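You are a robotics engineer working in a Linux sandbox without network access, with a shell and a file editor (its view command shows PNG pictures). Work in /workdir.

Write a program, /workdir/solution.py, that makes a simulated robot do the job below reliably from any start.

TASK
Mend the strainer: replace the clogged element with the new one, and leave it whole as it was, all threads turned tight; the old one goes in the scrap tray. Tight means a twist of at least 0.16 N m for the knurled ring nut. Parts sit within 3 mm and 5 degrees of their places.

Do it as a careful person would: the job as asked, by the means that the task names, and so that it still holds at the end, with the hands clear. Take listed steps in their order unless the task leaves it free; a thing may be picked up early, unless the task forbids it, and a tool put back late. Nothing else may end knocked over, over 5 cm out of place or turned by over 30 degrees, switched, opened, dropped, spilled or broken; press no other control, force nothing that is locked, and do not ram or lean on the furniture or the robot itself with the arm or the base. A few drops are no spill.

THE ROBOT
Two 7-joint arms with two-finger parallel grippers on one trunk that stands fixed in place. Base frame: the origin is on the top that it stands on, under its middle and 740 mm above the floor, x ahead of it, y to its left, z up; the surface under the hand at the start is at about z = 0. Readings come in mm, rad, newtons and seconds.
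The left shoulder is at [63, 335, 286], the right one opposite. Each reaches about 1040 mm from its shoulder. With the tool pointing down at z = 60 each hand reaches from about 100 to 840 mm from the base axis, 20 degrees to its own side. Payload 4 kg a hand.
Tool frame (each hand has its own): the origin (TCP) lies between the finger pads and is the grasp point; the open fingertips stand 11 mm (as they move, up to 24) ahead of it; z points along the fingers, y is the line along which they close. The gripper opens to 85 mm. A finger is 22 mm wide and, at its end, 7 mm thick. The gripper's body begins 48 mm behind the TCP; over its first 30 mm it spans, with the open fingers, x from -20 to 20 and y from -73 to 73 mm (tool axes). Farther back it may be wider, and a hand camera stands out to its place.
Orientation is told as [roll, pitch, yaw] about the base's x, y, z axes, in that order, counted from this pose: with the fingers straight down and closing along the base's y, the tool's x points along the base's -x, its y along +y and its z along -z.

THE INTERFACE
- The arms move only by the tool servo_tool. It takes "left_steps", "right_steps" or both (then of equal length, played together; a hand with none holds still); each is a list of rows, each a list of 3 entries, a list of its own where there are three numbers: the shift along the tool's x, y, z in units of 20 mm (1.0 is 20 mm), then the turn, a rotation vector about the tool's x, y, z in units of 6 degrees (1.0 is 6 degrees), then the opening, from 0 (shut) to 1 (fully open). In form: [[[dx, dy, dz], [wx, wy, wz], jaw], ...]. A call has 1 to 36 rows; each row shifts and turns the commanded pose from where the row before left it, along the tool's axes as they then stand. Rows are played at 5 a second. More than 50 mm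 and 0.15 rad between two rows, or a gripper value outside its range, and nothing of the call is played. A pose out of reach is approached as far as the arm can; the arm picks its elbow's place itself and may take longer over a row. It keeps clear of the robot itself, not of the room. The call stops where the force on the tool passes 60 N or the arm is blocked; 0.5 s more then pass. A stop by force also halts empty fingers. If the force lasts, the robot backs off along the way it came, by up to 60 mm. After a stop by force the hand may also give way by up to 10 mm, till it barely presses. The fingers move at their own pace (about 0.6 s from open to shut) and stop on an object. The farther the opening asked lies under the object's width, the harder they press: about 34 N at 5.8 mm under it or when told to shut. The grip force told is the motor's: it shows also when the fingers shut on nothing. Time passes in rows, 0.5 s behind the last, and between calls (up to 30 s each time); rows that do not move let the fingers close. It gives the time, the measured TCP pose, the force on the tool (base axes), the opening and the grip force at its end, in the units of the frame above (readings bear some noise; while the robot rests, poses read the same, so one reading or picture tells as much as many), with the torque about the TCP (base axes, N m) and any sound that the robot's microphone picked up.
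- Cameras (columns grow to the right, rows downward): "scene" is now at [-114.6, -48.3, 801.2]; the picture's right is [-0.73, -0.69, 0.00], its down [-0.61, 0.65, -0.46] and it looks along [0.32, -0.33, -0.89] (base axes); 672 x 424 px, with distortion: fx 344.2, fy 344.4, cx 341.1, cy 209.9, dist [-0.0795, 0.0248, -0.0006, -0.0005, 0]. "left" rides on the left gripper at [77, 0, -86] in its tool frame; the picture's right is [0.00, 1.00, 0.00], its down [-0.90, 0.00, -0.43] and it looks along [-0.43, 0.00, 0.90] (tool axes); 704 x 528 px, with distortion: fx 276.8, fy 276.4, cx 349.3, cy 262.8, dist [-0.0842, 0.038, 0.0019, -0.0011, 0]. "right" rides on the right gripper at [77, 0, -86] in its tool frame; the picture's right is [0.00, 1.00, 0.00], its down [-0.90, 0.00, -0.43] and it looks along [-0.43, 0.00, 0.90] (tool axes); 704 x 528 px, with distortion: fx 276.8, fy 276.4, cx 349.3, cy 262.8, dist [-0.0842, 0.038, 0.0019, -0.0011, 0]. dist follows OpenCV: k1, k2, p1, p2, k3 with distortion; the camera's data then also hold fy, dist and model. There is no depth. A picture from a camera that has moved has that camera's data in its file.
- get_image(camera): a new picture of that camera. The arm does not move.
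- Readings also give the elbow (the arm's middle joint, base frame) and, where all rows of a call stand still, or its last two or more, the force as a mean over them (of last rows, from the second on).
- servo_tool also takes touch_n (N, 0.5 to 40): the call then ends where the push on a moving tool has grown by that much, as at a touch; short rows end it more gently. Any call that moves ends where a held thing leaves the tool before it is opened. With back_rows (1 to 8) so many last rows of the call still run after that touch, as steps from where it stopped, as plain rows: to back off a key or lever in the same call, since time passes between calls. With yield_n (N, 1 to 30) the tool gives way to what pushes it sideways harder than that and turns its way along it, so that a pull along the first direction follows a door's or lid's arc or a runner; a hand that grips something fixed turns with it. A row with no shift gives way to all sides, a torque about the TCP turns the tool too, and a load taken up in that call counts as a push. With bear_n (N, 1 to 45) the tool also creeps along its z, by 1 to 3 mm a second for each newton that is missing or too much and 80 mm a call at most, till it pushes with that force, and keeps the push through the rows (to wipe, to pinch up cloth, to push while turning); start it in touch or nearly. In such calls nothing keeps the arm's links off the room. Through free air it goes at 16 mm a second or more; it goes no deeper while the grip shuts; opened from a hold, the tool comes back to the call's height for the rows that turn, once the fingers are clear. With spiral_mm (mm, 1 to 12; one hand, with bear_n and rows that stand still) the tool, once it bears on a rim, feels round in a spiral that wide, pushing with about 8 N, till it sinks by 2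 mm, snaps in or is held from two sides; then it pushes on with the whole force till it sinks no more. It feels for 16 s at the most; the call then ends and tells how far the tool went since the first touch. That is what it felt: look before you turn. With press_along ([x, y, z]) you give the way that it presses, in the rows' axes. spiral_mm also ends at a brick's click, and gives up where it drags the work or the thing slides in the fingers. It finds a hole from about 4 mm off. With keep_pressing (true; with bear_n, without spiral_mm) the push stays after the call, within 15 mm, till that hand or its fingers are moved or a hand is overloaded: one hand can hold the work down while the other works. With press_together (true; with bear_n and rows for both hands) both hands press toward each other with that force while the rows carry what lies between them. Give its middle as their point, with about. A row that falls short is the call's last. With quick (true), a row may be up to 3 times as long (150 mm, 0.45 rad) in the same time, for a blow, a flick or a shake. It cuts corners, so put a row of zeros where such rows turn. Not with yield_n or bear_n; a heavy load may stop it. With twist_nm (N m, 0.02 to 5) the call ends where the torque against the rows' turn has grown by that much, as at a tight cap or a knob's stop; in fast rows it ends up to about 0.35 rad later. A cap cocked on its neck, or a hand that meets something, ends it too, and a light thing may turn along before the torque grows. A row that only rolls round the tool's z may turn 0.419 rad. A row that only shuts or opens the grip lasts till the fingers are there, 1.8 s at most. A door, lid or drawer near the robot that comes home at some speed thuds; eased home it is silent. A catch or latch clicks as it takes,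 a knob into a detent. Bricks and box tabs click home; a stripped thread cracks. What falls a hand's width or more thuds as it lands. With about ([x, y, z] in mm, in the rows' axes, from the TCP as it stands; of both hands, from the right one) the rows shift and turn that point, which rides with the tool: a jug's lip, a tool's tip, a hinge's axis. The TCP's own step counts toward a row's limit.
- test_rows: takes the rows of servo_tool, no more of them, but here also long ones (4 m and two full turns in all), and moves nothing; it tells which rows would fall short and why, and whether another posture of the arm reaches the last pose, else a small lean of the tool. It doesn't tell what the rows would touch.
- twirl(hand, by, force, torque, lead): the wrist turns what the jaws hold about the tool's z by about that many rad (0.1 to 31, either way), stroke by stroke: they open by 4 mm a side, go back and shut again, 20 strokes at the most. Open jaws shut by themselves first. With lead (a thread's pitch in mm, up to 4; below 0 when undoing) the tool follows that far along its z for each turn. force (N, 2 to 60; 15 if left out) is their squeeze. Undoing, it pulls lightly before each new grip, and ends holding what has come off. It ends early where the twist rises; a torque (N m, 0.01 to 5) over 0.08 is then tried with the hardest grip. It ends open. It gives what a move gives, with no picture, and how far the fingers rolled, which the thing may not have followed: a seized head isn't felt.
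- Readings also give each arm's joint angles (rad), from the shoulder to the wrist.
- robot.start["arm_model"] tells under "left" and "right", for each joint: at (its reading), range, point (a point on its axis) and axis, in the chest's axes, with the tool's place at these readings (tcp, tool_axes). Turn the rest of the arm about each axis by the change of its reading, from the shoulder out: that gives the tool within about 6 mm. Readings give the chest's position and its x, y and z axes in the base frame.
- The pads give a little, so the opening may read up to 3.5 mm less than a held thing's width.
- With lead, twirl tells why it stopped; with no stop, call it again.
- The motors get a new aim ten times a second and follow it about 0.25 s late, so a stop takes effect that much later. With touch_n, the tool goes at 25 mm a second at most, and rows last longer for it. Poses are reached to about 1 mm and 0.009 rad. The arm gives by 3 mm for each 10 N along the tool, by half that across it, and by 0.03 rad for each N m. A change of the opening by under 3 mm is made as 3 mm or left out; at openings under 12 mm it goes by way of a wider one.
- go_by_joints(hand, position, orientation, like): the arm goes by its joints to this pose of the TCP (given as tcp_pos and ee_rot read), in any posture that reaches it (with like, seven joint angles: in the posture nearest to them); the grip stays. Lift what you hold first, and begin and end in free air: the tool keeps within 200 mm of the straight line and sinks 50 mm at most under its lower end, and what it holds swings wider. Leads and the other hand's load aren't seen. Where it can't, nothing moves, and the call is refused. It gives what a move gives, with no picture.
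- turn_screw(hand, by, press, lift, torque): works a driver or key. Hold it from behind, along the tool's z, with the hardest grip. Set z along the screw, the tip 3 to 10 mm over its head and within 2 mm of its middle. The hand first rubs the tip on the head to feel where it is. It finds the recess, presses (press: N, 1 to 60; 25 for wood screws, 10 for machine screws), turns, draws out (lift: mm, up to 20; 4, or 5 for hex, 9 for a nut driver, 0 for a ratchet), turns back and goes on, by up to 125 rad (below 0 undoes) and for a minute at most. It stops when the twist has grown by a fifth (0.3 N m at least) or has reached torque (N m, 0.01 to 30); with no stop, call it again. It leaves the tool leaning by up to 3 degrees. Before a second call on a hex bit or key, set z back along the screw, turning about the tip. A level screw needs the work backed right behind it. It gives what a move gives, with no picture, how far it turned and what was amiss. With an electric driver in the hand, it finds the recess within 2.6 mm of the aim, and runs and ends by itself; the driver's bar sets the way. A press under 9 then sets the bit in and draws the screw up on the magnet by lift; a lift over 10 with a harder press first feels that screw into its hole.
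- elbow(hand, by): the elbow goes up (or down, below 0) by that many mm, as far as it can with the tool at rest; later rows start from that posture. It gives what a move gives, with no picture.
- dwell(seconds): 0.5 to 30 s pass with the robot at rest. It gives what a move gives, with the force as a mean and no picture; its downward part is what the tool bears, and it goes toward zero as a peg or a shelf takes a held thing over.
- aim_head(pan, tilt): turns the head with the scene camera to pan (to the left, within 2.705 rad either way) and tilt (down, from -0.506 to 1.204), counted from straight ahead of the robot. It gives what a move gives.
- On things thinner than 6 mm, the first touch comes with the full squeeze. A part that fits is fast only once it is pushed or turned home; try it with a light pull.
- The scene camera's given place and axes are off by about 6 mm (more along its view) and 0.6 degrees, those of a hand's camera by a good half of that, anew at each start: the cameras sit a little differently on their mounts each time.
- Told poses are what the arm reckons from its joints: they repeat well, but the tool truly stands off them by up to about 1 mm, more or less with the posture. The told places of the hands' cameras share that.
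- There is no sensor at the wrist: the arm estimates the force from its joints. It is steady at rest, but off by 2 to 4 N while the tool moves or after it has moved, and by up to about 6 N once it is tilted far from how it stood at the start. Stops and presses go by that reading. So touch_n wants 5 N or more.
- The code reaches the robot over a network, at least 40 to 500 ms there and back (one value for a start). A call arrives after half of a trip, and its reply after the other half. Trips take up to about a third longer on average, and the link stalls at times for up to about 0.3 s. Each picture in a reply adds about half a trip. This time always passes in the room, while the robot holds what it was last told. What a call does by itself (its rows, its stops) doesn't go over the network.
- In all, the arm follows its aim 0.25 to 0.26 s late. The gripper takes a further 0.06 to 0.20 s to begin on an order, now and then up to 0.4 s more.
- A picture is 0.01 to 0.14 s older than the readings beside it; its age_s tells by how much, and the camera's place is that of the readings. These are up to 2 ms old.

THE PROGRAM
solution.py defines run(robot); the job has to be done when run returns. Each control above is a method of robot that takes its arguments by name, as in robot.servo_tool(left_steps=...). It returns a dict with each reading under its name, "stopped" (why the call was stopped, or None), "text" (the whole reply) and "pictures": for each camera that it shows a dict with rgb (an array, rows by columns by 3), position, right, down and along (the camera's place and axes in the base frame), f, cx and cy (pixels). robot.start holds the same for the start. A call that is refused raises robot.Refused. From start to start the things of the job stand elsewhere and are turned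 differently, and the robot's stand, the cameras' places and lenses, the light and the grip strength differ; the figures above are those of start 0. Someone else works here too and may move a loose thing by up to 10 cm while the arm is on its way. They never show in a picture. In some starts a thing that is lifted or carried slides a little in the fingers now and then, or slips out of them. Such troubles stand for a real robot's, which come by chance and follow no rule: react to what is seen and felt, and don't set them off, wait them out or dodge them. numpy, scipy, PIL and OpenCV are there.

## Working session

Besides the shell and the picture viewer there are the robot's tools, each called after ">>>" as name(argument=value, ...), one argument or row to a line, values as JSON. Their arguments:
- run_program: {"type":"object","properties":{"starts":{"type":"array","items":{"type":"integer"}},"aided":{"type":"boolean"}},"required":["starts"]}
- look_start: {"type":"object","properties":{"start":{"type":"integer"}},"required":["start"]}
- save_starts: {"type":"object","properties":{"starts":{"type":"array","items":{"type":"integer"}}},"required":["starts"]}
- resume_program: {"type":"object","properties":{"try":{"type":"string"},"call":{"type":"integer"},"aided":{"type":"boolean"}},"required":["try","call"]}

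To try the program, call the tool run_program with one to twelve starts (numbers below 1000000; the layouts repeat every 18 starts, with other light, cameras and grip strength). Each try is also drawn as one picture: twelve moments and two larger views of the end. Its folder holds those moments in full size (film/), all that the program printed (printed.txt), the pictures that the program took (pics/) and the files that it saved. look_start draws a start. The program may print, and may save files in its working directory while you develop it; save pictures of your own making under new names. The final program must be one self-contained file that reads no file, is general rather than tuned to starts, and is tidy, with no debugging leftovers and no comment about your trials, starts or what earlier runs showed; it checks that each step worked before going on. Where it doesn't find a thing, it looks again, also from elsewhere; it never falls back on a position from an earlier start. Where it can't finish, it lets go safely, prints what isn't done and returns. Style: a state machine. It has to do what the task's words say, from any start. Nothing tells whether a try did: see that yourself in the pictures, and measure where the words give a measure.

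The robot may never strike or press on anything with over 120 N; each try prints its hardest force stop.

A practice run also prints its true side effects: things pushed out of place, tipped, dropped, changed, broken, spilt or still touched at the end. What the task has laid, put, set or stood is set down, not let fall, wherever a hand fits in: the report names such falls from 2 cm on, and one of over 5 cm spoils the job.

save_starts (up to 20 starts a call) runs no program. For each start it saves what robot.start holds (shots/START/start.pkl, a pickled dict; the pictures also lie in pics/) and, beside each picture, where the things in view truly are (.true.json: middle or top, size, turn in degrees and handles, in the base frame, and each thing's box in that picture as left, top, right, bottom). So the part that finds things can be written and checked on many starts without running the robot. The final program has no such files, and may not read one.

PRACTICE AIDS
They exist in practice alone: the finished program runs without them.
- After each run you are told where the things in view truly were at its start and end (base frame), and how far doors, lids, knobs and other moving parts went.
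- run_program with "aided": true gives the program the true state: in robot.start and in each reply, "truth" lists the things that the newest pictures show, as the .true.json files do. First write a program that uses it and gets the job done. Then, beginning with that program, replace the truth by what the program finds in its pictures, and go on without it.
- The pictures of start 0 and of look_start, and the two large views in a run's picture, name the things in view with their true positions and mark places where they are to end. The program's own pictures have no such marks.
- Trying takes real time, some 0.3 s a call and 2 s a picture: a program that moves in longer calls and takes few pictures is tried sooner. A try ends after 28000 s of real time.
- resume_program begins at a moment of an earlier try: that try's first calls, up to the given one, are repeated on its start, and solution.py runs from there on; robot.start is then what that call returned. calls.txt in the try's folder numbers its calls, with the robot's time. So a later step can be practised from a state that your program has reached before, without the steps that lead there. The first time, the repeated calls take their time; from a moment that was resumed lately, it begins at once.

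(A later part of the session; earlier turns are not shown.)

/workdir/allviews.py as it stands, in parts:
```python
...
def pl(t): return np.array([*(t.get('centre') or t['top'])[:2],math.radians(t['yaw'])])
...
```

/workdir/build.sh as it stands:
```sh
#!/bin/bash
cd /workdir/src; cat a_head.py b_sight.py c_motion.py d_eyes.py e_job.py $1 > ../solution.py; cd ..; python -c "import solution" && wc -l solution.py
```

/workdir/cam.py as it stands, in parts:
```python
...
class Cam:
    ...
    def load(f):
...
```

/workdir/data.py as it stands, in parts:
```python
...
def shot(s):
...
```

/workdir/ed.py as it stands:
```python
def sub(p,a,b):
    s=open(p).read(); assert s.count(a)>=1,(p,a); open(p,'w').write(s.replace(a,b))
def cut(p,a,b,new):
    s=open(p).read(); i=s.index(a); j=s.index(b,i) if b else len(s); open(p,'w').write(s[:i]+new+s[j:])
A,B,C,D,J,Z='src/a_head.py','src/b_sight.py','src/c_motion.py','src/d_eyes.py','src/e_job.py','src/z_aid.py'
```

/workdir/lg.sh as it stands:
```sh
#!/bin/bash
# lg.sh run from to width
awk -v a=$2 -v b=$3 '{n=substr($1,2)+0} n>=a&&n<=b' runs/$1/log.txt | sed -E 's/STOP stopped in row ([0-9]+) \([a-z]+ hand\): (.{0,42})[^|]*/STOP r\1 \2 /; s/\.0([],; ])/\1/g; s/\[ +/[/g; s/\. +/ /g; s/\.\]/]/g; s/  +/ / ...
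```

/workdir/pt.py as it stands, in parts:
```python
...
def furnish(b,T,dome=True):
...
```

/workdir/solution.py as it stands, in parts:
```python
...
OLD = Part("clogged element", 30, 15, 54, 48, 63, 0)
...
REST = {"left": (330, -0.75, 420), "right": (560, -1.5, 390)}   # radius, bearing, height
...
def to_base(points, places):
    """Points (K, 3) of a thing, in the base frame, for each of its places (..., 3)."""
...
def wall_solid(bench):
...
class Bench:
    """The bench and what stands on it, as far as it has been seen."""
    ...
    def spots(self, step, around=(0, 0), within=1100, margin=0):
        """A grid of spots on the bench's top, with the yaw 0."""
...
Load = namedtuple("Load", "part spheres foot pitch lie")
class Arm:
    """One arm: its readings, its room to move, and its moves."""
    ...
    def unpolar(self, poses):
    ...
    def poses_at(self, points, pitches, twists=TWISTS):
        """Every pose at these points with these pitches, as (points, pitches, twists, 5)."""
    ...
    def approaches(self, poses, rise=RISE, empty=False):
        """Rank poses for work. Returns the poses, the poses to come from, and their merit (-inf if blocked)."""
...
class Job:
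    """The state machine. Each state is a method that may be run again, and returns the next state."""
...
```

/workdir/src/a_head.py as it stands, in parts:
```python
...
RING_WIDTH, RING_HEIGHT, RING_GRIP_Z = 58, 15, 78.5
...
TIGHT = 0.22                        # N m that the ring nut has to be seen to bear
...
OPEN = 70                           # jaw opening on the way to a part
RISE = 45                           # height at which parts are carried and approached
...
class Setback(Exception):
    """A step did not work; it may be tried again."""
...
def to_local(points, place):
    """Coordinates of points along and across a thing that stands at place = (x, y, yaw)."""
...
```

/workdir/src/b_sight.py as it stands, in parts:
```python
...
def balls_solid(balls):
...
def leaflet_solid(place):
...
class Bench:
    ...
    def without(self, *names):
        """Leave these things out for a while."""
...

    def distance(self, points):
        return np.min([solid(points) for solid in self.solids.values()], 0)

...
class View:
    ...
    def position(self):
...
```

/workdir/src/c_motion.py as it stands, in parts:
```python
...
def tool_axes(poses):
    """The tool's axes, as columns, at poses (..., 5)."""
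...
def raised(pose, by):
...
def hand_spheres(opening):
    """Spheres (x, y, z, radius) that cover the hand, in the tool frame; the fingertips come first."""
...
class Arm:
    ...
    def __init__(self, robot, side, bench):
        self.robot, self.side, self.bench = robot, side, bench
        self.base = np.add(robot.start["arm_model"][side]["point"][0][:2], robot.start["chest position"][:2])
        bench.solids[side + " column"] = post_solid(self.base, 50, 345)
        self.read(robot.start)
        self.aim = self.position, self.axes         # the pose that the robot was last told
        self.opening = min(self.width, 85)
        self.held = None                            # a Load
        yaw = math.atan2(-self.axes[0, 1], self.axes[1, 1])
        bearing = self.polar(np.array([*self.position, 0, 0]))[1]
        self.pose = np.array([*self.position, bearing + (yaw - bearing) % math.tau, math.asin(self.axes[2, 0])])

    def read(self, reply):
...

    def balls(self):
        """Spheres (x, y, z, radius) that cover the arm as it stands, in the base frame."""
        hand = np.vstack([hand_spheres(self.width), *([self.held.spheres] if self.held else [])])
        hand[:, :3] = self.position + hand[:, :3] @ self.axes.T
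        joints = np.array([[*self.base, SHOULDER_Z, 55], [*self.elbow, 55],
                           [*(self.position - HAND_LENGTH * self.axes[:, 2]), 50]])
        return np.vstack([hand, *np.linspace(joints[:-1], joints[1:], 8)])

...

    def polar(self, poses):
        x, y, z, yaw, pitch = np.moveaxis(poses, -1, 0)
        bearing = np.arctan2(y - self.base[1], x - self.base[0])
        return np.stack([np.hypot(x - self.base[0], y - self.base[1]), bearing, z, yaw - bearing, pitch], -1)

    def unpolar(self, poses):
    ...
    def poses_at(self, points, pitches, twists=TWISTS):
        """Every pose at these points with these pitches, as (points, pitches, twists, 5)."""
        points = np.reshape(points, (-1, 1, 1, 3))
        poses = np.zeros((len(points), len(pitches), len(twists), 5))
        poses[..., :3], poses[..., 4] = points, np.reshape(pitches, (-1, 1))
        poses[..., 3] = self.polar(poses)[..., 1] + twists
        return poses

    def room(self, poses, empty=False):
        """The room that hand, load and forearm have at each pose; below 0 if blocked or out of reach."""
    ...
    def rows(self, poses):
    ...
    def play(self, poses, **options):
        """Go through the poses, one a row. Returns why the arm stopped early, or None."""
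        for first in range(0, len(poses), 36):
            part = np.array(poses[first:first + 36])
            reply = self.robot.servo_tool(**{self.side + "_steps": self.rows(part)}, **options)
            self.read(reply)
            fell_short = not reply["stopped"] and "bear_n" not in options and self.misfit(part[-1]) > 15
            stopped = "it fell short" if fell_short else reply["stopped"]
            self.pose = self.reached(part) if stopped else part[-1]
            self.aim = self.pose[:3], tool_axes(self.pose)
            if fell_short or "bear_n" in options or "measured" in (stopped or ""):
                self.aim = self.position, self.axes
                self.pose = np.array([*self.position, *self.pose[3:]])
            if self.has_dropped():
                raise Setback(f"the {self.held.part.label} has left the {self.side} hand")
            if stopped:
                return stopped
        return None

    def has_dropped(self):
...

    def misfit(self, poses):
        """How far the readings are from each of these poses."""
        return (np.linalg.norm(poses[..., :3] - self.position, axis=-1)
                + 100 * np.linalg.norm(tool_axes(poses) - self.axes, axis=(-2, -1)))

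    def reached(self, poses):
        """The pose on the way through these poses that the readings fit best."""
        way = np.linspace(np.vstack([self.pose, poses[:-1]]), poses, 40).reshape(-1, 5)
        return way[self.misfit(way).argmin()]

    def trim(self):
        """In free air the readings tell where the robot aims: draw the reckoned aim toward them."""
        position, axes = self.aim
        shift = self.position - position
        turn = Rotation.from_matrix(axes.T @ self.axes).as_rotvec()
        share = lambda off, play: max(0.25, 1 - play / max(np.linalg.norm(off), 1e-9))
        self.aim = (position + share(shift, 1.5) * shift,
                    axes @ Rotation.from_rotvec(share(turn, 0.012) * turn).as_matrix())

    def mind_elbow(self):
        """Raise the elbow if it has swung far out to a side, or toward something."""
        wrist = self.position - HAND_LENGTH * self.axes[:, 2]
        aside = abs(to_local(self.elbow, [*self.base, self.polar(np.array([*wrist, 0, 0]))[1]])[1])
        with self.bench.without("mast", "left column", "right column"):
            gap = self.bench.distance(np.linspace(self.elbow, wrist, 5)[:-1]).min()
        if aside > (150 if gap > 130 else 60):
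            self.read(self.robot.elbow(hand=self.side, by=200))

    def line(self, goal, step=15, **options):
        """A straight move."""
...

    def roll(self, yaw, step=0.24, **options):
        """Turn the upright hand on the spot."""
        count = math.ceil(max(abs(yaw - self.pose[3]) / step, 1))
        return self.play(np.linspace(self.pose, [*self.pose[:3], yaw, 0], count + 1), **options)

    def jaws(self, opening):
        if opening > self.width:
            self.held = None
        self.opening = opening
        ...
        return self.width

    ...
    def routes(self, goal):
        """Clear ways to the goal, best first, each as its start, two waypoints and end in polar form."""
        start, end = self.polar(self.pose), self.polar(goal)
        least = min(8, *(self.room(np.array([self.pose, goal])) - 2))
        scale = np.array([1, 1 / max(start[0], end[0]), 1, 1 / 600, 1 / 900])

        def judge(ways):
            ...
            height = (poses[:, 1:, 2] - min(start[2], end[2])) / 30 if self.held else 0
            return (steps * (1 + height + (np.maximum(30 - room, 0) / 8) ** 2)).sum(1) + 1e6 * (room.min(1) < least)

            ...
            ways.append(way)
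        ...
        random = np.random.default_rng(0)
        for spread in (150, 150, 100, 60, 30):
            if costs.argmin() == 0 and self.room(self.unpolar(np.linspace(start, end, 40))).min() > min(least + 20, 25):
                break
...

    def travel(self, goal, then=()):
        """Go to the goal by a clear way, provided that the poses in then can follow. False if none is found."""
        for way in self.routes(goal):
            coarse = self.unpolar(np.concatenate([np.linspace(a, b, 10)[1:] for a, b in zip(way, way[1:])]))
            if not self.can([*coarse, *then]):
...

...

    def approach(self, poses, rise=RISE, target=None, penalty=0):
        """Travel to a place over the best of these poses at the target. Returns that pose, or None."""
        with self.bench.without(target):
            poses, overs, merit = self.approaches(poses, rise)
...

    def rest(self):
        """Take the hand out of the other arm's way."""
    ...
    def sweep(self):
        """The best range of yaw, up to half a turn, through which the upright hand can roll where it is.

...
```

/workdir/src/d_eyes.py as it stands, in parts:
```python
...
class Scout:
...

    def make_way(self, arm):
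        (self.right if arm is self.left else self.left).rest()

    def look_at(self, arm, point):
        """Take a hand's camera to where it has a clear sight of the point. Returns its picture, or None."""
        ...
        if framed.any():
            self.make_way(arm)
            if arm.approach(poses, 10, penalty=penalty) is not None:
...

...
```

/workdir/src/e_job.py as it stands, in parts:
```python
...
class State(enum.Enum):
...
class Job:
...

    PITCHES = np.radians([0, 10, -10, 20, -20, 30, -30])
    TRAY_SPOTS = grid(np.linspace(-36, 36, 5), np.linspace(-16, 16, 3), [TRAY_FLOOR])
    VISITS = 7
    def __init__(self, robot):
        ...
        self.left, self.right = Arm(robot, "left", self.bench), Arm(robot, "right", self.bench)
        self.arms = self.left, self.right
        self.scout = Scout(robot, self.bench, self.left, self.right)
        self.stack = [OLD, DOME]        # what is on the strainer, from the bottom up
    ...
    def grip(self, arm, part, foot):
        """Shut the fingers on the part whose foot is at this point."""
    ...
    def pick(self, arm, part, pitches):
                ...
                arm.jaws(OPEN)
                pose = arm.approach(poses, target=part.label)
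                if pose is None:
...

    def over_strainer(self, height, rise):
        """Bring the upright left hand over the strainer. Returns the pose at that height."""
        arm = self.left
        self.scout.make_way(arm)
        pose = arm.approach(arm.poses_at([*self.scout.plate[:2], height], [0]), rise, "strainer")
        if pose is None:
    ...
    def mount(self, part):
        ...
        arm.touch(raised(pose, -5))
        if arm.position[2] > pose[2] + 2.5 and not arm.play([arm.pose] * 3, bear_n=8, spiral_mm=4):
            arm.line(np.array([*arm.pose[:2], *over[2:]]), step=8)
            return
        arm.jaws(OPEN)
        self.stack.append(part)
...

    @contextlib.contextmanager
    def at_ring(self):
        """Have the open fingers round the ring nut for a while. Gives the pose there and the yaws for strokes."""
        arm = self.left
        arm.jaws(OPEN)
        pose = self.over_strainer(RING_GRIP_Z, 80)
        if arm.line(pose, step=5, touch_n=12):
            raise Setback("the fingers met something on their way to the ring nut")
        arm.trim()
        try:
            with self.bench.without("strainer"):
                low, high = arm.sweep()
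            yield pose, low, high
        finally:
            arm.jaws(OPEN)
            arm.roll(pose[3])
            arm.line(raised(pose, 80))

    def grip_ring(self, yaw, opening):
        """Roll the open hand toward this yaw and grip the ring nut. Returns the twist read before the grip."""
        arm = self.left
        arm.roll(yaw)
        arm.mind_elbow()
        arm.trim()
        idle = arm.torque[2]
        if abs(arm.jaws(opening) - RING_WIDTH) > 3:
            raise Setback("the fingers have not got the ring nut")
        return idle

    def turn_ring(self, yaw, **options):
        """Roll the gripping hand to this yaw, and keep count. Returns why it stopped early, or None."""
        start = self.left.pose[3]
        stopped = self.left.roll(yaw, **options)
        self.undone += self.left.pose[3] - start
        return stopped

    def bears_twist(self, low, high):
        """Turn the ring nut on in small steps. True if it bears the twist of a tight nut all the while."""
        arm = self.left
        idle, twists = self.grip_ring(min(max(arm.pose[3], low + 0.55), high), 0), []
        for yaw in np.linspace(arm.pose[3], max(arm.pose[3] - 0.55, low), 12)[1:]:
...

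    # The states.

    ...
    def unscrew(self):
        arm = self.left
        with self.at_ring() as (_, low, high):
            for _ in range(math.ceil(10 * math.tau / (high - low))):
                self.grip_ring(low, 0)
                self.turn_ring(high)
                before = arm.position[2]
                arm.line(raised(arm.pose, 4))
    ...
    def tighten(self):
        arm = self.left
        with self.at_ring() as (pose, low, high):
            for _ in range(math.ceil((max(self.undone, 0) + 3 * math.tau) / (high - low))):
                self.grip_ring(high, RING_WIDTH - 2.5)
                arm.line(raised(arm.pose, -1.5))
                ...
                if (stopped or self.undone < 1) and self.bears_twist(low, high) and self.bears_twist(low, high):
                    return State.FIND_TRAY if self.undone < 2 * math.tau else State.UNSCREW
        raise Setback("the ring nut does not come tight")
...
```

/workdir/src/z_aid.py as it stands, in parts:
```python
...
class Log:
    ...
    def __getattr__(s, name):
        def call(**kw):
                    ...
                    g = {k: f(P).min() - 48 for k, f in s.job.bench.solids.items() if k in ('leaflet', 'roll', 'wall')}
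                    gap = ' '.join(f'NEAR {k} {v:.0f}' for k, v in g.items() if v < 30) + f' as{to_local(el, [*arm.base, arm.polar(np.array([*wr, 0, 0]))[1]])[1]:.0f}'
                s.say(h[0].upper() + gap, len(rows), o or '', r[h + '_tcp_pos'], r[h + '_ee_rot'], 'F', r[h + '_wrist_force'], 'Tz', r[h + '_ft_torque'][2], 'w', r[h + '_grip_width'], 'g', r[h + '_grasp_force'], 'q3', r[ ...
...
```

```bash
cd /workdir && grep -n -i "leaflet" runs/024_start28/calls.txt | head; head -5 runs/024_start28/calls.txt | cut -c1-300; ./lg.sh 024_start28 419 446 220; ./lg.sh 024_start21 226 235 260
```

```text
1 6.1 s test_rows
2 8.3 s servo_tool
3 8.6 s test_rows
4 11.6 s servo_tool
5 13.6 s servo_tool
#419 [723] pic right | 
#419 [723] SEE tray_is_filled False
#419 [723] ----- cpu 6.6
#419 [723] ===== SCRAP_OLD
#420 [726] R as-81 1 [706.9, -211.5, 97.5] [-0.002, -0.004, 2.117] F [-0.2, 0.5, 1.2] Tz 0.04 w 70.4 g 0 q3 -0.593 | 
#422 [728] R as-98 7 [532.2, -342.6, 196.4] [-0.002, 0.087, 1.986] F [1.4, 0.1, -0.3] Tz -0.02 w 70.4 g 0.1 q3 -0.668 | 
#423 [731] R as-69 7 [383.5, -203.5, 236.9] [-0.003, 0.239, 2.052] F [1.1, 0.7, 0.4] Tz -0.06 w 70.4 g 0 q3 -0.775 | 
#424 [734] R as-79 6 [261.4, -114.7, 200.4] [0, 0.218, 2.425] F [-0.3, 0.4, 0.1] Tz 0.06 w 70.4 g 0.1 q3 -0.956 | 
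#425 [736] R as-158 6 [182.3, -51.7, 91.7] [0.004, 0.005, 3.091] F [0.4, 0, 0.9] Tz 0.04 w 70.4 g 0.1 q3 -0.977 | 
#426 [738] SEE elbow right [271.9, -237, 638] -> [171, -209, 673] [182.1, -51.4, 91.8] [0.002, 0.005, 3.098] None
#427 [738] pic right | new [63 -150 90] y-102 t0; cle [62 -150 89] y-42 t0; knu [62 -150 57] y-123 t0; clo [183 -51 27] y-27 t0
#427 [738] SEE see_part clogged element True [0.92] [183.8 -51.6] err [0.8 -0.6] lie None
#428 [739] R as-54 1 [183.5, -51.8, 92.8] [0.002, 0.005, 3.098] F [0.3, 0.3, -0.6] Tz -0.08 w 70.4 g 0.1 q3 -0.375 | 
#429 [742] R as-47 9 {'touch_n': 12} [184.6, -51.6, 47.5] [0, -0.001, 3.093] F [-0.9, 0.6, 1.1] Tz 0.11 w 70.4 g 0 q3 -0.265 | 
#430 [742] pic right | 
#430 [742] SEE see_part clogged element True [0.88] [185.1 -51.9] err [2.1 -0.9] lie None
#431 [744] R as-48 1 [184.6, -51.6, 47.7] [0, 0, 3.093] F [-0.8, 0.2, 1.7] Tz 0.12 w 29.9 g 27.8 q3 -0.264 | new [63 -150 90] y-102 t0; cle [62 -150 89] y-42 t0; knu [62 -150 57] y-123 t0; clo [183 -52 27] y-27 t0
#432 [746] R as-52 6 [183.9, -51.3, 92.4] [0, 0, 3.093] F [1.1, 0.9, -0.1] Tz -0.07 w 29.9 g 28.1 q3 -0.368 | new [63 -150 90] y-102 t0; cle [62 -150 89] y-42 t0; knu [62 -150 57] y-123 t0; clo [182 -52 72] y-27 t0
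#434 [749] R as-16 7 [253.7, -71.7, 117.5] [0.001, 0.119, 2.655] F [0.8, 1.6, -0.6] Tz -0.04 w 29.9 g 27.9 q3 -0.08 | new [63 -150 90] y-102 t0; cle [62 -150 89] y-42 t0; knu [62 -150 57] y-123 t0; clo [254 -72 97] y-53 
#435 [752] R as-1 7 [355.1, -158.4, 149.1] [-0.002, 0.047, 2.136] F [1.3, 0.4, 0.4] Tz -0.06 w 29.9 g 27.9 q3 0.052 | new [63 -150 90] y-102 t0; cle [62 -150 89] y-42 t0; knu [62 -150 57] y-123 t0; clo [355 -158 128] y-8
#436 [754] R as14 7 [414.4, -277.5, 177.9] [-0.002, -0.023, 1.648] F [0.7, 0.8, 0.6] Tz -0.08 w 29.9 g 28.1 q3 0.213 | new [63 -150 90] y-102 t0; cle [62 -150 89] y-42 t0; knu [62 -150 57] y-123 t0; clo [414 -275 158] y-
#437 [756] R as22 6 [495.3, -297, 163.3] [-0.004, -0.035, 1.663] F [0.9, 0.9, 0.4] Tz -0.05 w 29.9 g 28 q3 0.215 | new [63 -150 90] y-102 t0; cle [62 -150 89] y-42 t0; knu [62 -150 57] y-123 t0; clo [495 -295 143] y-109 
#438 [758] R as19 6 [602.9, -261, 129.3] [0.005, -0.018, 1.888] F [-0.5, -0.2, 0.7] Tz -0.02 w 29.9 g 27.6 q3 0.161 | new [63 -150 90] y-102 t0; cle [62 -150 89] y-42 t0; knu [62 -150 57] y-123 t0; clo [602 -259 109] y-9
#439 [760] R as10 6 [705.7, -214.3, 96.6] [-0.002, 0, 2.114] F [-1, 1.3, 0.1] Tz -0.02 w 29.9 g 27.5 q3 0.122 | new [63 -150 90] y-102 t0; cle [62 -150 89] y-42 t0; knu [62 -150 57] y-123 t0; clo [705 -213 76] y-83 t0
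#440 [760] pic right | clo [704 -213 76] y-84 t0
#440 [760] SEE see_tray True [0.98] [705.6 -215 ] err [-2.4 1 ] yaw 0.3
#441 [765] R as11 22 {'touch_n': 6} [705.2, -214.7, 51.4] [-0.002, 0, 2.112] F [1.6, 0.9, 1.2] Tz 0.11 w 29.9 g 27.4 q3 0.12 STOP r21 the force on the tool changed by as much a | clo [704 -213 31] y-84 t0
#442 [767] R as11 4 {'touch_n': 6} [705.7, -214.4, 51.4] [-0.003, 0, 2.112] F [1.3, 0.9, 0.8] Tz 0.02 w 29.9 g 27.4 q3 0.122 STOP r3 the force on the tool changed by as much a | clo [705 -213 31] y-84 t0
#443 [768] R as11 1 [705.2, -214.5, 51.3] [-0.003, 0, 2.112] F [0.7, 0.1, 0.2] Tz -0.09 w 54.4 g 0 q3 0.122 | 
#444 [770] R as11 5 [705.1, -214.6, 97.8] [-0.003, 0, 2.112] F [1, 1.1, 0.5] Tz -0.1 w 54.4 g 0.1 q3 0.127 | 
#445 [771] R as11 1 [705.1, -214.9, 96.2] [-0.003, 0, 2.112] F [0.9, 1.4, 0.4] Tz 0.03 w 70.4 g 0 q3 0.126 | 
#446 [771] pic right | 
#446 [771] SEE tray_is_filled True
#446 [771] ----- cpu 1.1
#446 [771] ===== CLEAR
#226 [408] L as74 6 [203.2, -222, 199.8] [0, 0.002, 0.136] F [0.2, 1.1, -2.2] Tz 0.05 w 44 g 20.7 q3 -0.482 | new [203 -221 90] y-173 t0; cle [204 -222 181] y-50 t0; knu [203 -222 148] y49 t0; clo [284 39 27] y-49 t0
#227 [409] L as73 1 [203.6, -221.5, 200.3] [0, 0, 0.136] F [-0.2, 0.3, -2.4] Tz 0.04 w 44 g 20.7 q3 -0.482 | new [203 -221 90] y-173 t0; cle [204 -221 181] y-50 t0; knu [203 -221 149] y49 t0; clo [284 39 27] y-49 t0
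#228 [413] L as78 13 {'touch_n': 8} [204, -222, 137.2] [0, 0, 0.136] F [0.5, -0.4, 0] Tz 0.06 w 44 g 21 q3 -0.464 | new [203 -221 90] y-173 t0; cle [205 -222 118] y-50 t0; knu [204 -222 86] y49 t0; clo [284 39 27] y-49 t0
#229 [416] L as80 14 {'touch_n': 6} [203.4, -221.6, 112.1] [0.003, 0.003, 0.136] F [-0.5, 0.9, 2] Tz 0.3 w 44 g 20.9 q3 -0.457 STOP r13 the force on the tool changed by as much a | new [203 -221 90] y-173 t0; cle [204 -221 93] y-50 t0; knu [204 -221 66] y47 t0
#230 [417] L as78 4 {'touch_n': 6} [203.3, -221.5, 112.3] [0.002, 0, 0.143] F [0.6, 0.1, -0.2] Tz 0.24 w 44 g 21 q3 -0.454 STOP r3 the force on the tool changed by as much a | 
#231 [435] L as82 3 {'bear_n': 8, 'spiral_mm': 4} [203.5, -220.3, 108.2] [-0.003, 0.004, 0.141] F [-2, -0.9, 7.6] Tz -0.09 w 44 g 21.5 q3 -0.466 ['the left tool went since the first touch: [-0.2, 1.3, -0.3]'] | new [203 -221 90] y-173 t0; cle [204 -220 89] y-5
#232 [438] L as76 12 [205.5, -218.3, 195.2] [0.009, 0.007, 0.141] F [0.5, 0, -1.9] Tz -0.15 w 44 g 20.9 q3 -0.503 | new [204 -220 90] y-174 t0; cle [206 -218 176] y-50 t0; knu [206 -219 143] y48 t0; clo [284 39 27] y-49 t0
#234 [440] L as88 6 [123.8, -167.9, 156.6] [0.007, 0.011, 0.096] F [1.7, -1.4, -0.8] Tz -0.09 w 44 g 21.5 q3 -0.531 | new [204 -220 90] y-174 t0; cle [124 -168 137] y-52 t0; knu [124 -168 105] y45 t0; clo [284 39 27] y-49 t0
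#235 [443] L as101 6 [45.1, -159.4, 92.3] [0.009, 0.011, -0.15] F [0.9, -0.1, -0.1] Tz 0.1 w 44 g 20.8 q3 -0.555 | new [204 -220 90] y-174 t0; cle [46 -159 73] y-67 t0; knu [45 -160 40] y31 t0; clo [284 39 27] y-49 t0
```

```bash
cd /workdir && python - <<'E'
import pickle, numpy as np
V=pickle.load(open('runs/024_start28/views.pkl','rb'))
for v in V:
    for t in v['truth'] or []:
        if 'leaflet' in t['name']: print(v['n'], v['camera'], t.get('centre'), t['yaw'])
E
```

```text
6 scene [404.0, -68.0, 133.0] -60.0
7 left [404.0, -68.0, 133.0] -60.0
11 left [404.0, -68.0, 133.0] -60.0
17 left [404.0, -68.0, 133.0] -60.0
22 left [404.0, -68.0, 133.0] -60.0
28 left [404.0, -68.0, 133.0] -60.0
122 scene [404.0, -68.0, 133.0] -60.0
155 scene [404.0, -68.0, 133.0] -60.0
159 left [404.0, -68.0, 133.0] -60.0
162 left [404.0, -68.0, 133.0] -60.0
183 scene [404.0, -68.0, 133.0] -60.0
405 right [404.0, -68.0, 133.0] -60.0
406 left [404.0, -68.0, 133.0] -60.0
407 right [404.0, -68.0, 133.0] -60.0
408 scene [404.0, -68.0, 133.0] -60.0
414 right [404.0, -68.0, 133.0] -60.0
418 right [404.0, -68.0, 133.0] -60.0
419 right [404.0, -68.0, 133.0] -60.0
427 right [404.0, -68.0, 133.0] -60.0
430 right [404.0, -68.0, 133.0] -60.0
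440 right [405.0, -65.0, 133.0] -59.0
446 right [405.0, -65.0, 133.0] -59.0
```

```bash
cd /workdir && cat pt.py | head -40; cat > t_28.py <<'E'
from pt import *
P=np.array([[253.7,-71.7,117.5,2.655,0.119],[355.1,-158.4,149.1,2.136,0.047],[414.4,-277.5,177.9,1.648,-0.023],[495.3,-297,163.3,1.663,-0.035],[602.9,-261,129.3,1.888,-0.018],[705.7,-214.3,96.6,2.114,0]])
E_=None
f=leaflet_solid(np.array([404,-68,math.radians(-60)]))
sp=np.vstack([hand_spheres(30),[[0,0,33,17],[0,0,0,17]]])
for a,b in zip(P,P[1:]):
    for p in np.linspace(a,b,4)[:-1]:
        c=p[:3]+sp[:,:3]@tool_axes(p).T
        d=f(c)-sp[:,3]; i=d.argmin(); print(p[:3].round(),d[i].round(),sp[i], np.round(to_local(c[i],[404,-68,math.radians(-60)])), c[i][2].round())
E
python t_28.py
```

```text
import sys,time,types,numpy as np,math,cv2
from allviews import *
from solution import *
from PIL import Image
np.set_printoptions(precision=1,suppress=True,linewidth=200)
ST0=shot(0)[0]
def setup(v):
    st=dict(v['state']); st['arm_model']=ST0['arm_model']
    r=types.SimpleNamespace(start=st); b=Bench(); arms=[Arm(r,s,b) for s in('left','right')]
    return b,np.vstack([a.balls() for a in arms])
def mk(v,off=None):
    b,balls=setup(v); return View(picture(v['file']),np.zeros(3) if off is None else off,balls),b
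def turned(spots,yaws): return np.concatenate([spots+[0,0,y] for y in yaws])
def err(p,t,per=math.tau): d=np.array(p[:3])-t; d[2]=math.degrees((d[2]+per/2)%per-per/2); return d
def true_bench(T0):
    P=pl(T0['knurled ring nut']); return np.array([*to_base([[0,140,0]],P)[0,:2],P[2]])
def draw(view,outl,place,im):
    p=np.array(place[:3]); im=im.copy()
    if outl.is_round: p[2]=math.atan2(view.position[1]-p[1],view.position[0]-p[0])
    for E,_ in outl.layers:
        P=to_base(E[:,:3],p); N=to_base(E[:,3:6],p*[0,0,1]); P[:,2]-=E[:,6]*(((view.position-P)*N).sum(-1)>0)
        q=(P-view.position)@view.axes.T; uv=q[:,:2]/q[:,2:]*view.focal+view.centre
        for (a,b),z in zip(uv,q[:,2]):
            if z>0 and abs(a)<2000 and abs(b)<2000: im[max(int(round(b)),0):int(round(b))+1,max(int(round(a)),0):int(round(a))+1]=(0,255,0)
    return im
def undist(v):
    p=picture(v['file']); return cv2.undistort(p['rgb'],np.array([[p['f'],0,p['cx']],[0,p['fy'],p['cy']],[0,0,1]]),np.array(p['dist']))
def furnish(b,T,dome=True):
    P=pl(L_of(T)); b.place=true_bench({'knurled ring nut':L_of(T)})
    b.solids.update(strainer=post_solid(P,32,121),barbs=post_solid(P,56,42),plate=post_solid(P,70,8),leaflet=leaflet_solid(pl(T['strainer leaflet'])),roll=post_solid(pl(T['shop paper roll']),56,230))
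    if 'scrap' in T: b.solids['tray']=tray_solid(pl(T['scrap']))
    return P
def L_of(T): return T['_plate']
[254. -72. 118.] 55.0 [ 0.  0. 33. 17.] [ -69. -130.] 85.0
[ 288. -101.  128.] 48.0 [ 0.  0. 33. 17.] [ -27. -116.] 95.0
[ 321. -130.  139.] 41.0 [ 0.  0. 33. 17.] [  14. -102.] 106.0
[ 355. -158.  149.] 34.0 [ 0.  0. 33. 17.] [ 55. -87.] 116.0
[ 375. -198.  159.] 41.0 [ 0.  0. 33. 17.] [ 99. -90.] 126.0
[ 395. -238.  168.] 48.0 [ 0.  0. 33. 17.] [142. -93.] 135.0
[ 414. -278.  178.] 55.0 [ 0.  0. 33. 17.] [186. -95.] 145.0
[ 441. -284.  173.] 35.0 [ 0.  0. 33. 17.] [205. -75.] 140.0
[ 468. -290.  168.] 18.0 [ 0.  0. 33. 17.] [224. -55.] 135.0
[ 495. -297.  163.] 18.0 [ 0.  0. 33. 17.] [243. -35.] 130.0
[ 531. -285.  152.] 16.0 [  0.   0. -85.  40.] [254.   1.] 237.0
[ 567. -273.  141.] 11.0 [  0.   0. -85.  40.] [261.  38.] 226.0
[ 603. -261.  129.] 16.0 [   0.    0. -130.   44.] [269.  75.] 259.0
[ 637. -245.  118.] 31.0 [  0.  46. -66.  24.] [265.  68.] 184.0
[ 671. -230.  108.] 45.0 [  0.  46. -66.  24.] [272. 105.] 173.0
```

View /workdir/runs/024_start28/film.png

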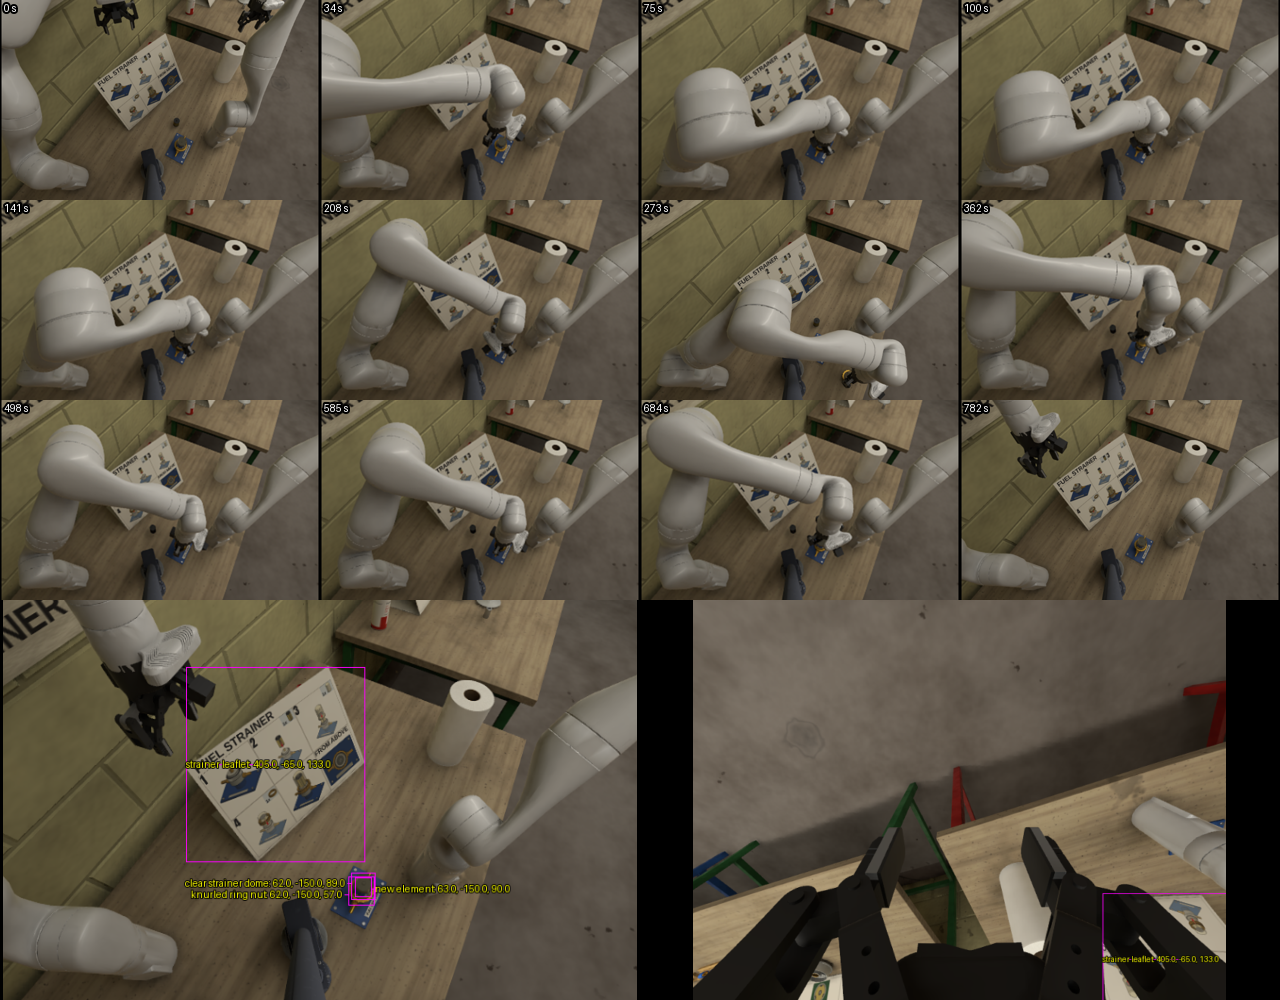

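```bash
cd /workdir && cp -r src src_bak_024 && python - <<'E'
from ed import *
# --- readings -> pose
sub(C,'''        self.held = None                            # a Load
        yaw = math.atan2(-self.axes[0, 1], self.axes[1, 1])
        bearing = self.polar(np.array([*self.position, 0, 0]))[1]
        self.pose = np.array([*self.position, bearing + (yaw - bearing) % math.tau, math.asin(self.axes[2, 0])])
''','''        self.held = None                            # a Load
        self.other = None                           # the other Arm
        self.pose = self.measured(self.bearing(self.position) + math.pi)
''')
sub(C,'''    def balls(self):
''','''    def measured(self, about):
        """The pose by the readings, with its yaw within half a turn of the given one."""
        yaw = about + math.remainder(math.atan2(-self.axes[0, 1], self.axes[1, 1]) - about, math.tau)
        return np.array([*self.position, yaw, math.asin(self.axes[2, 0])])

    def balls(self):
''')
sub(C,'''    def polar(self, poses):
        x, y, z, yaw, pitch = np.moveaxis(poses, -1, 0)
        bearing = np.arctan2(y - self.base[1], x - self.base[0])
        return np.stack([np.hypot(x - self.base[0], y - self.base[1]), bearing, z, yaw - bearing, pitch], -1)
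''','''    def bearing(self, points):
        return np.arctan2(points[..., 1] - self.base[1], points[..., 0] - self.base[0])

    def polar(self, poses):
        radius, bearing = np.linalg.norm(poses[..., :2] - self.base, axis=-1), self.bearing(poses)
        return np.stack([radius, bearing, poses[..., 2], poses[..., 3] - bearing, poses[..., 4]], -1)
''')
sub(C,"poses[..., 3] = self.polar(poses)[..., 1] + twists","poses[..., 3] = self.bearing(poses) + twists")
sub(C,"aside = abs(to_local(self.elbow, [*self.base, self.polar(np.array([*wrist, 0, 0]))[1]])[1])","aside = abs(to_local(self.elbow, [*self.base, self.bearing(wrist)])[1])")
cut(C,'''        for first in range(0, len(poses), 36):''','''            if self.has_dropped():''','''        if np.linalg.norm(self.aim[1] - tool_axes(self.pose)) > 0.03:
            poses = [self.pose, *poses]
        for first in range(0, len(poses), 36):
            part = np.array(poses[first:first + 36])
            reply = self.robot.servo_tool(**{self.side + "_steps": self.rows(part)}, **options)
            self.read(reply)
            fell_short = "out of reach" in reply["text"]
            stopped = "it fell short" if fell_short else reply["stopped"]
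            self.pose = self.reached(part) if stopped else part[-1]
            self.aim = self.pose[:3], tool_axes(self.pose)
            if fell_short or "bear_n" in options or "measured" in (stopped or ""):
                self.pose, self.aim = self.measured(self.pose[3]), (self.position, self.axes)
''')
cut(C,'''    def misfit(self, poses):''','''    def trim(self):''','''    def reached(self, poses):
        """The pose on the way through these poses that the readings fit best."""
        way = np.linspace(np.vstack([self.pose, poses[:-1]]), poses, 40).reshape(-1, 5)
        return way[(np.linalg.norm(way[:, :3] - self.position, axis=1)
                    + 100 * np.linalg.norm(tool_axes(way) - self.axes, axis=(1, 2))).argmin()]

''')
cut(C,'''    def roll(self, yaw''','''    def jaws(''','''    def roll(self, pose, yaw, **options):
        """Take up the place and the lean of this pose, and turn the hand there about the upright."""
        count = math.ceil(max(abs(yaw - self.pose[3]) / (0.12 if pose[4] else 0.22), 1))
        return self.play([np.array([*pose[:3], on_the_way, pose[4]])
                          for on_the_way in np.linspace(self.pose[3], yaw, count + 1)], **options)

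''')
sub(C,'''        least = min(8, *(self.room(np.array([self.pose, goal])) - 2))
''','''        least = min(8, *(self.room(np.array([self.pose, goal])) - 2))
''')
sub(C,"(np.maximum(30 - room, 0) / 8) ** 2","(np.maximum(36 - room, 0) / 9) ** 3")
sub(C,"for spread in (150, 150, 100, 60, 30):","for spread in (150, 150, 100, 100, 60, 60, 30, 30):")
sub(C,"> min(least + 20, 25):","> min(least + 24, 30):")
sub(C,'''        for way in self.routes(goal):
''','''        balls = self.other.balls()
        with self.bench.including("other arm", balls_solid(balls[np.linalg.norm(balls[:, :2] - self.other.base, axis=1) > 150])):
            ways = self.routes(goal)
        for way in ways:
''')
sub(C,'''    def approach(self, poses, rise=RISE, target=None, penalty=0):
        """Travel to a place over the best of these poses at the target. Returns that pose, or None."""
        with self.bench.without(target):''','''    def approach(self, poses, rise=RISE, targets=(), penalty=0):
        """Travel to a place over the best of these poses at the targets. Returns that pose, or None."""
        with self.bench.without(*targets):''')
sub(C,"through which the upright hand can roll","through which the hand can roll")
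sub(B,'''    def distance(self, points):
        return np.min([solid''','''    @contextlib.contextmanager
    def including(self, name, solid):
        """Count this thing in for a while."""
        self.solids[name] = solid
        try:
            yield
        finally:
            del self.solids[name]

    def distance(self, points):
        return np.min([solid''')
sub(D,'''    def make_way(self, arm):
        (self.right if arm is self.left else self.left).rest()

''','')
sub(D,"self.make_way(arm)","arm.other.rest()")
sub(J,"self.scout.make_way(arm)","arm.other.rest()")
sub(J,"scout.make_way(arm)","arm.other.rest()")
sub(J,'''        self.arms = self.left, self.right
''','''        self.arms = self.right.other, self.left.other = self.left, self.right
''')
sub(J,"target=part.label","targets=[part.label]")
sub(J,'''    def over_strainer(self, height, rise):
        """Bring the upright left hand over the strainer. Returns the pose at that height."""''','''    def over_strainer(self, height, rise, pitches=(0,)):
        """Bring the left hand over the strainer. Returns the pose at that height."""''')
sub(J,'''height], [0]), rise, "strainer")''','''height], pitches), rise, ["strainer", "plate"])''')
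sub(J,'''        if arm.position[2] > pose[2] + 2.5 and not arm.play([arm.pose] * 3, bear_n=8, spiral_mm=4):
            arm.line(np.array([*arm.pose[:2], *over[2:]]), step=8)
            return
''','''        if arm.position[2] > pose[2] + 2.5:
            sank = arm.play([arm.pose] * 3, bear_n=8, spiral_mm=4)
            if not sank and arm.position[2] > pose[2] + 2.5:
                arm.line(np.array([*arm.pose[:2], *over[2:]]), step=8)
                return
''')
cut(J,'''    @contextlib.contextmanager
    def at_ring''','''    # The states.''','''    @contextlib.contextmanager
    def at_ring(self):
        """Have the open fingers round the ring nut for a while. Gives the pose there and the yaws for strokes."""
        arm = self.left
        arm.jaws(OPEN)
        pose = self.over_strainer(RING_GRIP_Z, 80, self.RING_PITCHES)
        over = arm.pose
        if arm.line(pose, step=5, touch_n=12):
            raise Setback("the fingers met something on their way to the ring nut")
        arm.trim()
        try:
            with self.bench.without("strainer"):
                low, high = arm.sweep()
            yield pose, low, high
        finally:
            arm.jaws(OPEN)
            arm.roll(pose, pose[3])
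            arm.line(over)

    def grip_ring(self, pose, yaw, opening):
        """Roll the open hand to this yaw and grip the ring nut. Returns the twist read before the grip."""
        arm = self.left
        arm.roll(pose, yaw)
        arm.mind_elbow()
        arm.trim()
        idle = arm.torque[2]
        if abs(arm.jaws(opening) - RING_WIDTH) > 3:
            raise Setback("the fingers have not got the ring nut")
        return idle

    def turn_ring(self, pose, yaw, **options):
        """Roll the gripping hand to this yaw, and keep count. Returns why it stopped early, or None."""
        start = self.left.pose[3]
        stopped = self.left.roll(pose, yaw, **options)
        self.undone += self.left.pose[3] - start
        return stopped

    def bears_twist(self, pose, low, high):
        """Turn the ring nut on in small steps. True if it bears the twist of a tight nut all the while."""
        arm = self.left
        idle, twists = self.grip_ring(pose, min(max(arm.pose[3], low + 0.55), high), 0), []
        for yaw in np.linspace(arm.pose[3], max(arm.pose[3] - 0.55, low), 12)[1:]:
            arm.roll(pose, yaw)
            twists.append(arm.torque[2])
            if len(twists) >= 3 and min(twists[-3:]) > idle + 0.55:
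                break
        arm.jaws(OPEN)
        return np.mean(twists[-len(twists) // 2:]) - (idle + arm.torque[2]) / 2 > TIGHT

''')
sub(J,'''    TRAY_SPOTS =''','''    RING_PITCHES = (0, 0.06, -0.06)
    TRAY_SPOTS =''')
sub(J,'''        with self.at_ring() as (_, low, high):''','''        with self.at_ring() as (pose, low, high):''')
sub(J,'''                self.grip_ring(low, 0)
                self.turn_ring(high)
''','''                self.grip_ring(pose, low, 0)
                self.turn_ring(pose, high)
''')
cut(J,'''                self.grip_ring(high, RING_WIDTH - 2.5)''','''                    return State.FIND_TRAY''','''                self.grip_ring(pose, high, RING_WIDTH - 2.5)
                stopped = self.turn_ring(raised(pose, -1.5), low, twist_nm=0.3)
                arm.jaws(OPEN)
                if (stopped or self.undone < 1) and all(self.bears_twist(pose, low, high) for _ in range(2)):
''')
sub(Z,"arm.polar(np.array([*wr, 0, 0]))[1]","arm.bearing(wr)")
E
./build.sh z_aid.py; grep -n "make_way\|misfit" src/*.py; grep -h "out of reach" -r runs/024*/log.txt | head -3; python - <<'E'
import pickle
st=pickle.load(open('/workdir/shots/0/start.pkl','rb')); print(st['text'][:1500])
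E
```

```text
1371 solution.py
clock: 0.0
left_tcp_pos: [543.2, -10.5, 314.7]
left_ee_rot: [0.0, 0.0, 0.0]
left_wrist_force: [-0.1, 0.0, 0.3]
left_ft_torque: [0.0, -0.03, 0.01]
left_grip_width: 85.1
left_grasp_force: 0.0
left_joint angles: [0.569, 0.726, -0.117, 0.775, 0.077, 1.644, 2.492]
left_elbow: [298.0, 185.2, 601.0]
right_tcp_pos: [358.3, -486.0, 385.3]
right_ee_rot: [0.0, -0.002, 0.002]
right_wrist_force: [-0.1, 0.1, -0.2]
right_ft_torque: [0.01, 0.0, 0.0]
right_grip_width: 85.1
right_grasp_force: 0.1
right_joint angles: [-0.117, 0.045, 0.394, 1.564, -0.019, 1.534, -2.628]
right_elbow: [81.2, -338.0, 705.9]
chest position: [0.1, -0.2, 285.6]
chest axes: [[1.0, 0.0004, 0.0], [-0.0004, 1.0, 0.0], [0.0, 0.0, 1.0]]
head pan, tilt: [-0.815, 1.093]
```

```bash
cd /workdir && cat > t_route.py <<'E'
from pt import *
import solution as S
for lay in range(18):
    st=shot(lay)[0]; b=Bench(); r=types.SimpleNamespace(start=st); A=Arm(r,'left',b); R=Arm(r,'right',b); A.other,R.other=R,A
    T={**L[lay],'_plate':L[lay]['knurled ring nut']}
    if 'scrap' not in T: print(lay,'no tray'); continue
    P=furnish(b,T); b.solids['wall']=wall_solid(b.place)
    rest=A.unpolar(np.array([*REST['left'],3.0,0])); A.position,A.axes,A.elbow=rest[:3],tool_axes(rest),np.array([100,290,700.])
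    R.opening=R.width=30
    R.held=Load(OLD,np.array([[0,0,33,17],[0,0,16,17],[0,0,0,17.]]),np.array([0,0,48.]),0,None)
    tray=pl(T['scrap']); spots=to_base(Job.TRAY_SPOTS,tray)
    poses,overs,merit=R.approaches(R.poses_at(spots+[0,0,48],Job.PITCHES)); i=np.unravel_index(merit.argmax(),merit.shape); goal=overs[i]
    out=[]
    rng=np.random.default_rng(lay)
    sp=b.spots(20,P,300,70); sp=sp[b.distance(sp+[0,0,5])>50]
    t0=time.time()
    for k in range(4):
        for _ in range(50):
            p=R.poses_at(sp[rng.integers(len(sp))]+[0,0,93],[0])[0,0]; rm=R.room(p)
            if rm.max()>20: break
        R.pose=p[rng.choice(np.flatnonzero(rm>20))]
        balls=A.balls()
        with b.including('other arm',balls_solid(balls[np.linalg.norm(balls[:,:2]-A.base,axis=1)>150])):
            ways=R.routes(goal)
        if not ways: out.append('none'); continue
        w=ways[0]; fine=R.unpolar(np.concatenate([np.linspace(a,c,50) for a,c in zip(w,w[1:])]))
        keep=b.solids; b.solids={k:keep[k] for k in('leaflet','roll')}
        s=np.vstack([R.held.spheres,hand_spheres(30)]); c=fine[:,None,:3]+s[:,:3]@np.swapaxes(tool_axes(fine),-1,-2); d=(b.distance(c)-s[:,3]).min(-1); b.solids=keep
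        out.append(f'{d.min():.0f}/{R.room(fine).min():.0f} z{fine[:,2].max():.0f}')
    print(lay,'goal',goal.round(1),f'{d[-1]:.0f}',out,f'{(time.time()-t0)/4:.1f}s')
E
python t_route.py
```

```text
0 goal [ 759.4 -478.8   97.     1.7    0.2] 150 ['93/30 z113', '38/19 z120', '61/17 z97', '40/30 z109'] 0.8s
1 goal [ 851.  -236.6   97.     3.3    0.3] 49 ['14/14 z379', '26/26 z107', '31/26 z108', '26/26 z236'] 0.8s
2 goal [ 814.8 -303.    97.     3.2    0.2] 68 ['31/24 z108', '31/17 z97', '34/26 z111', '27/17 z97'] 0.8s
3 goal [ 853.1 -349.7   97.     0.2   -0.3] 69 ['31/26 z110', '33/28 z107', '24/24 z236', '26/18 z208'] 0.8s
4 goal [ 797.  -389.6   97.     3.3    0.2] 124 ['49/29 z118', '29/17 z157', '34/31 z113', 'none'] 0.8s
5 goal [ 843.9 -293.4   97.     3.7    0.3] 139 ['29/20 z105', '31/23 z126', '29/18 z97', '31/18 z170'] 0.8s
6 goal [ 670.4 -387.3   97.     0.2    0. ] 119 ['32/16 z97', '28/21 z121', '57/30 z112', '32/16 z97'] 0.8s
7 goal [ 808.7 -402.    97.     3.     0.2] 73 ['34/32 z114', '30/24 z112', '24/17 z97', '23/17 z134'] 0.8s
8 goal [ 756.8 -265.1   97.     1.5    0. ] 76 ['25/19 z222', 'none', 'none', '33/27 z196'] 0.8s
9 goal [ 851.5 -387.2   97.     0.4   -0.3] 47 ['22/21 z111', '23/20 z102', '4/4 z317', '21/19 z101'] 0.8s
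10 goal [ 698.7 -231.4   97.     1.8    0. ] 62 ['26/19 z106', '28/24 z218', '28/21 z118', '26/21 z236'] 0.8s
11 goal [ 694.7 -256.4   97.     1.8    0. ] 69 ['28/22 z115', '35/25 z122', '35/16 z180', '31/27 z126'] 0.8s
12 goal [ 847.7 -443.2   97.     3.2    0.3] 36 ['29/24 z111', '31/27 z114', '15/15 z108', '24/24 z184'] 0.8s
13 goal [ 809.2 -363.6   97.     0.2   -0.2] 73 ['31/26 z111', '33/28 z109', '30/17 z97', '29/17 z97'] 0.8s
14 goal [ 787.3 -249.3   97.     2.8    0.2] 104 ['50/27 z112', '52/27 z107', '61/29 z112', '42/31 z111'] 0.8s
15 goal [ 779.7 -225.4   97.     3.3    0.2] 61 ['34/27 z110', '31/19 z104', '33/18 z103', '20/17 z172'] 0.8s
16 goal [ 793.7 -409.4   97.     3.3    0.2] 32 ['30/24 z112', '30/25 z120', '21/21 z192', '16/16 z246'] 0.8s
17 goal [ 613.6 -415.8   97.     1.5    0. ] 39 ['23/23 z237', '7/7 z288', '24/24 z321', '27/23 z271'] 0.8s
```

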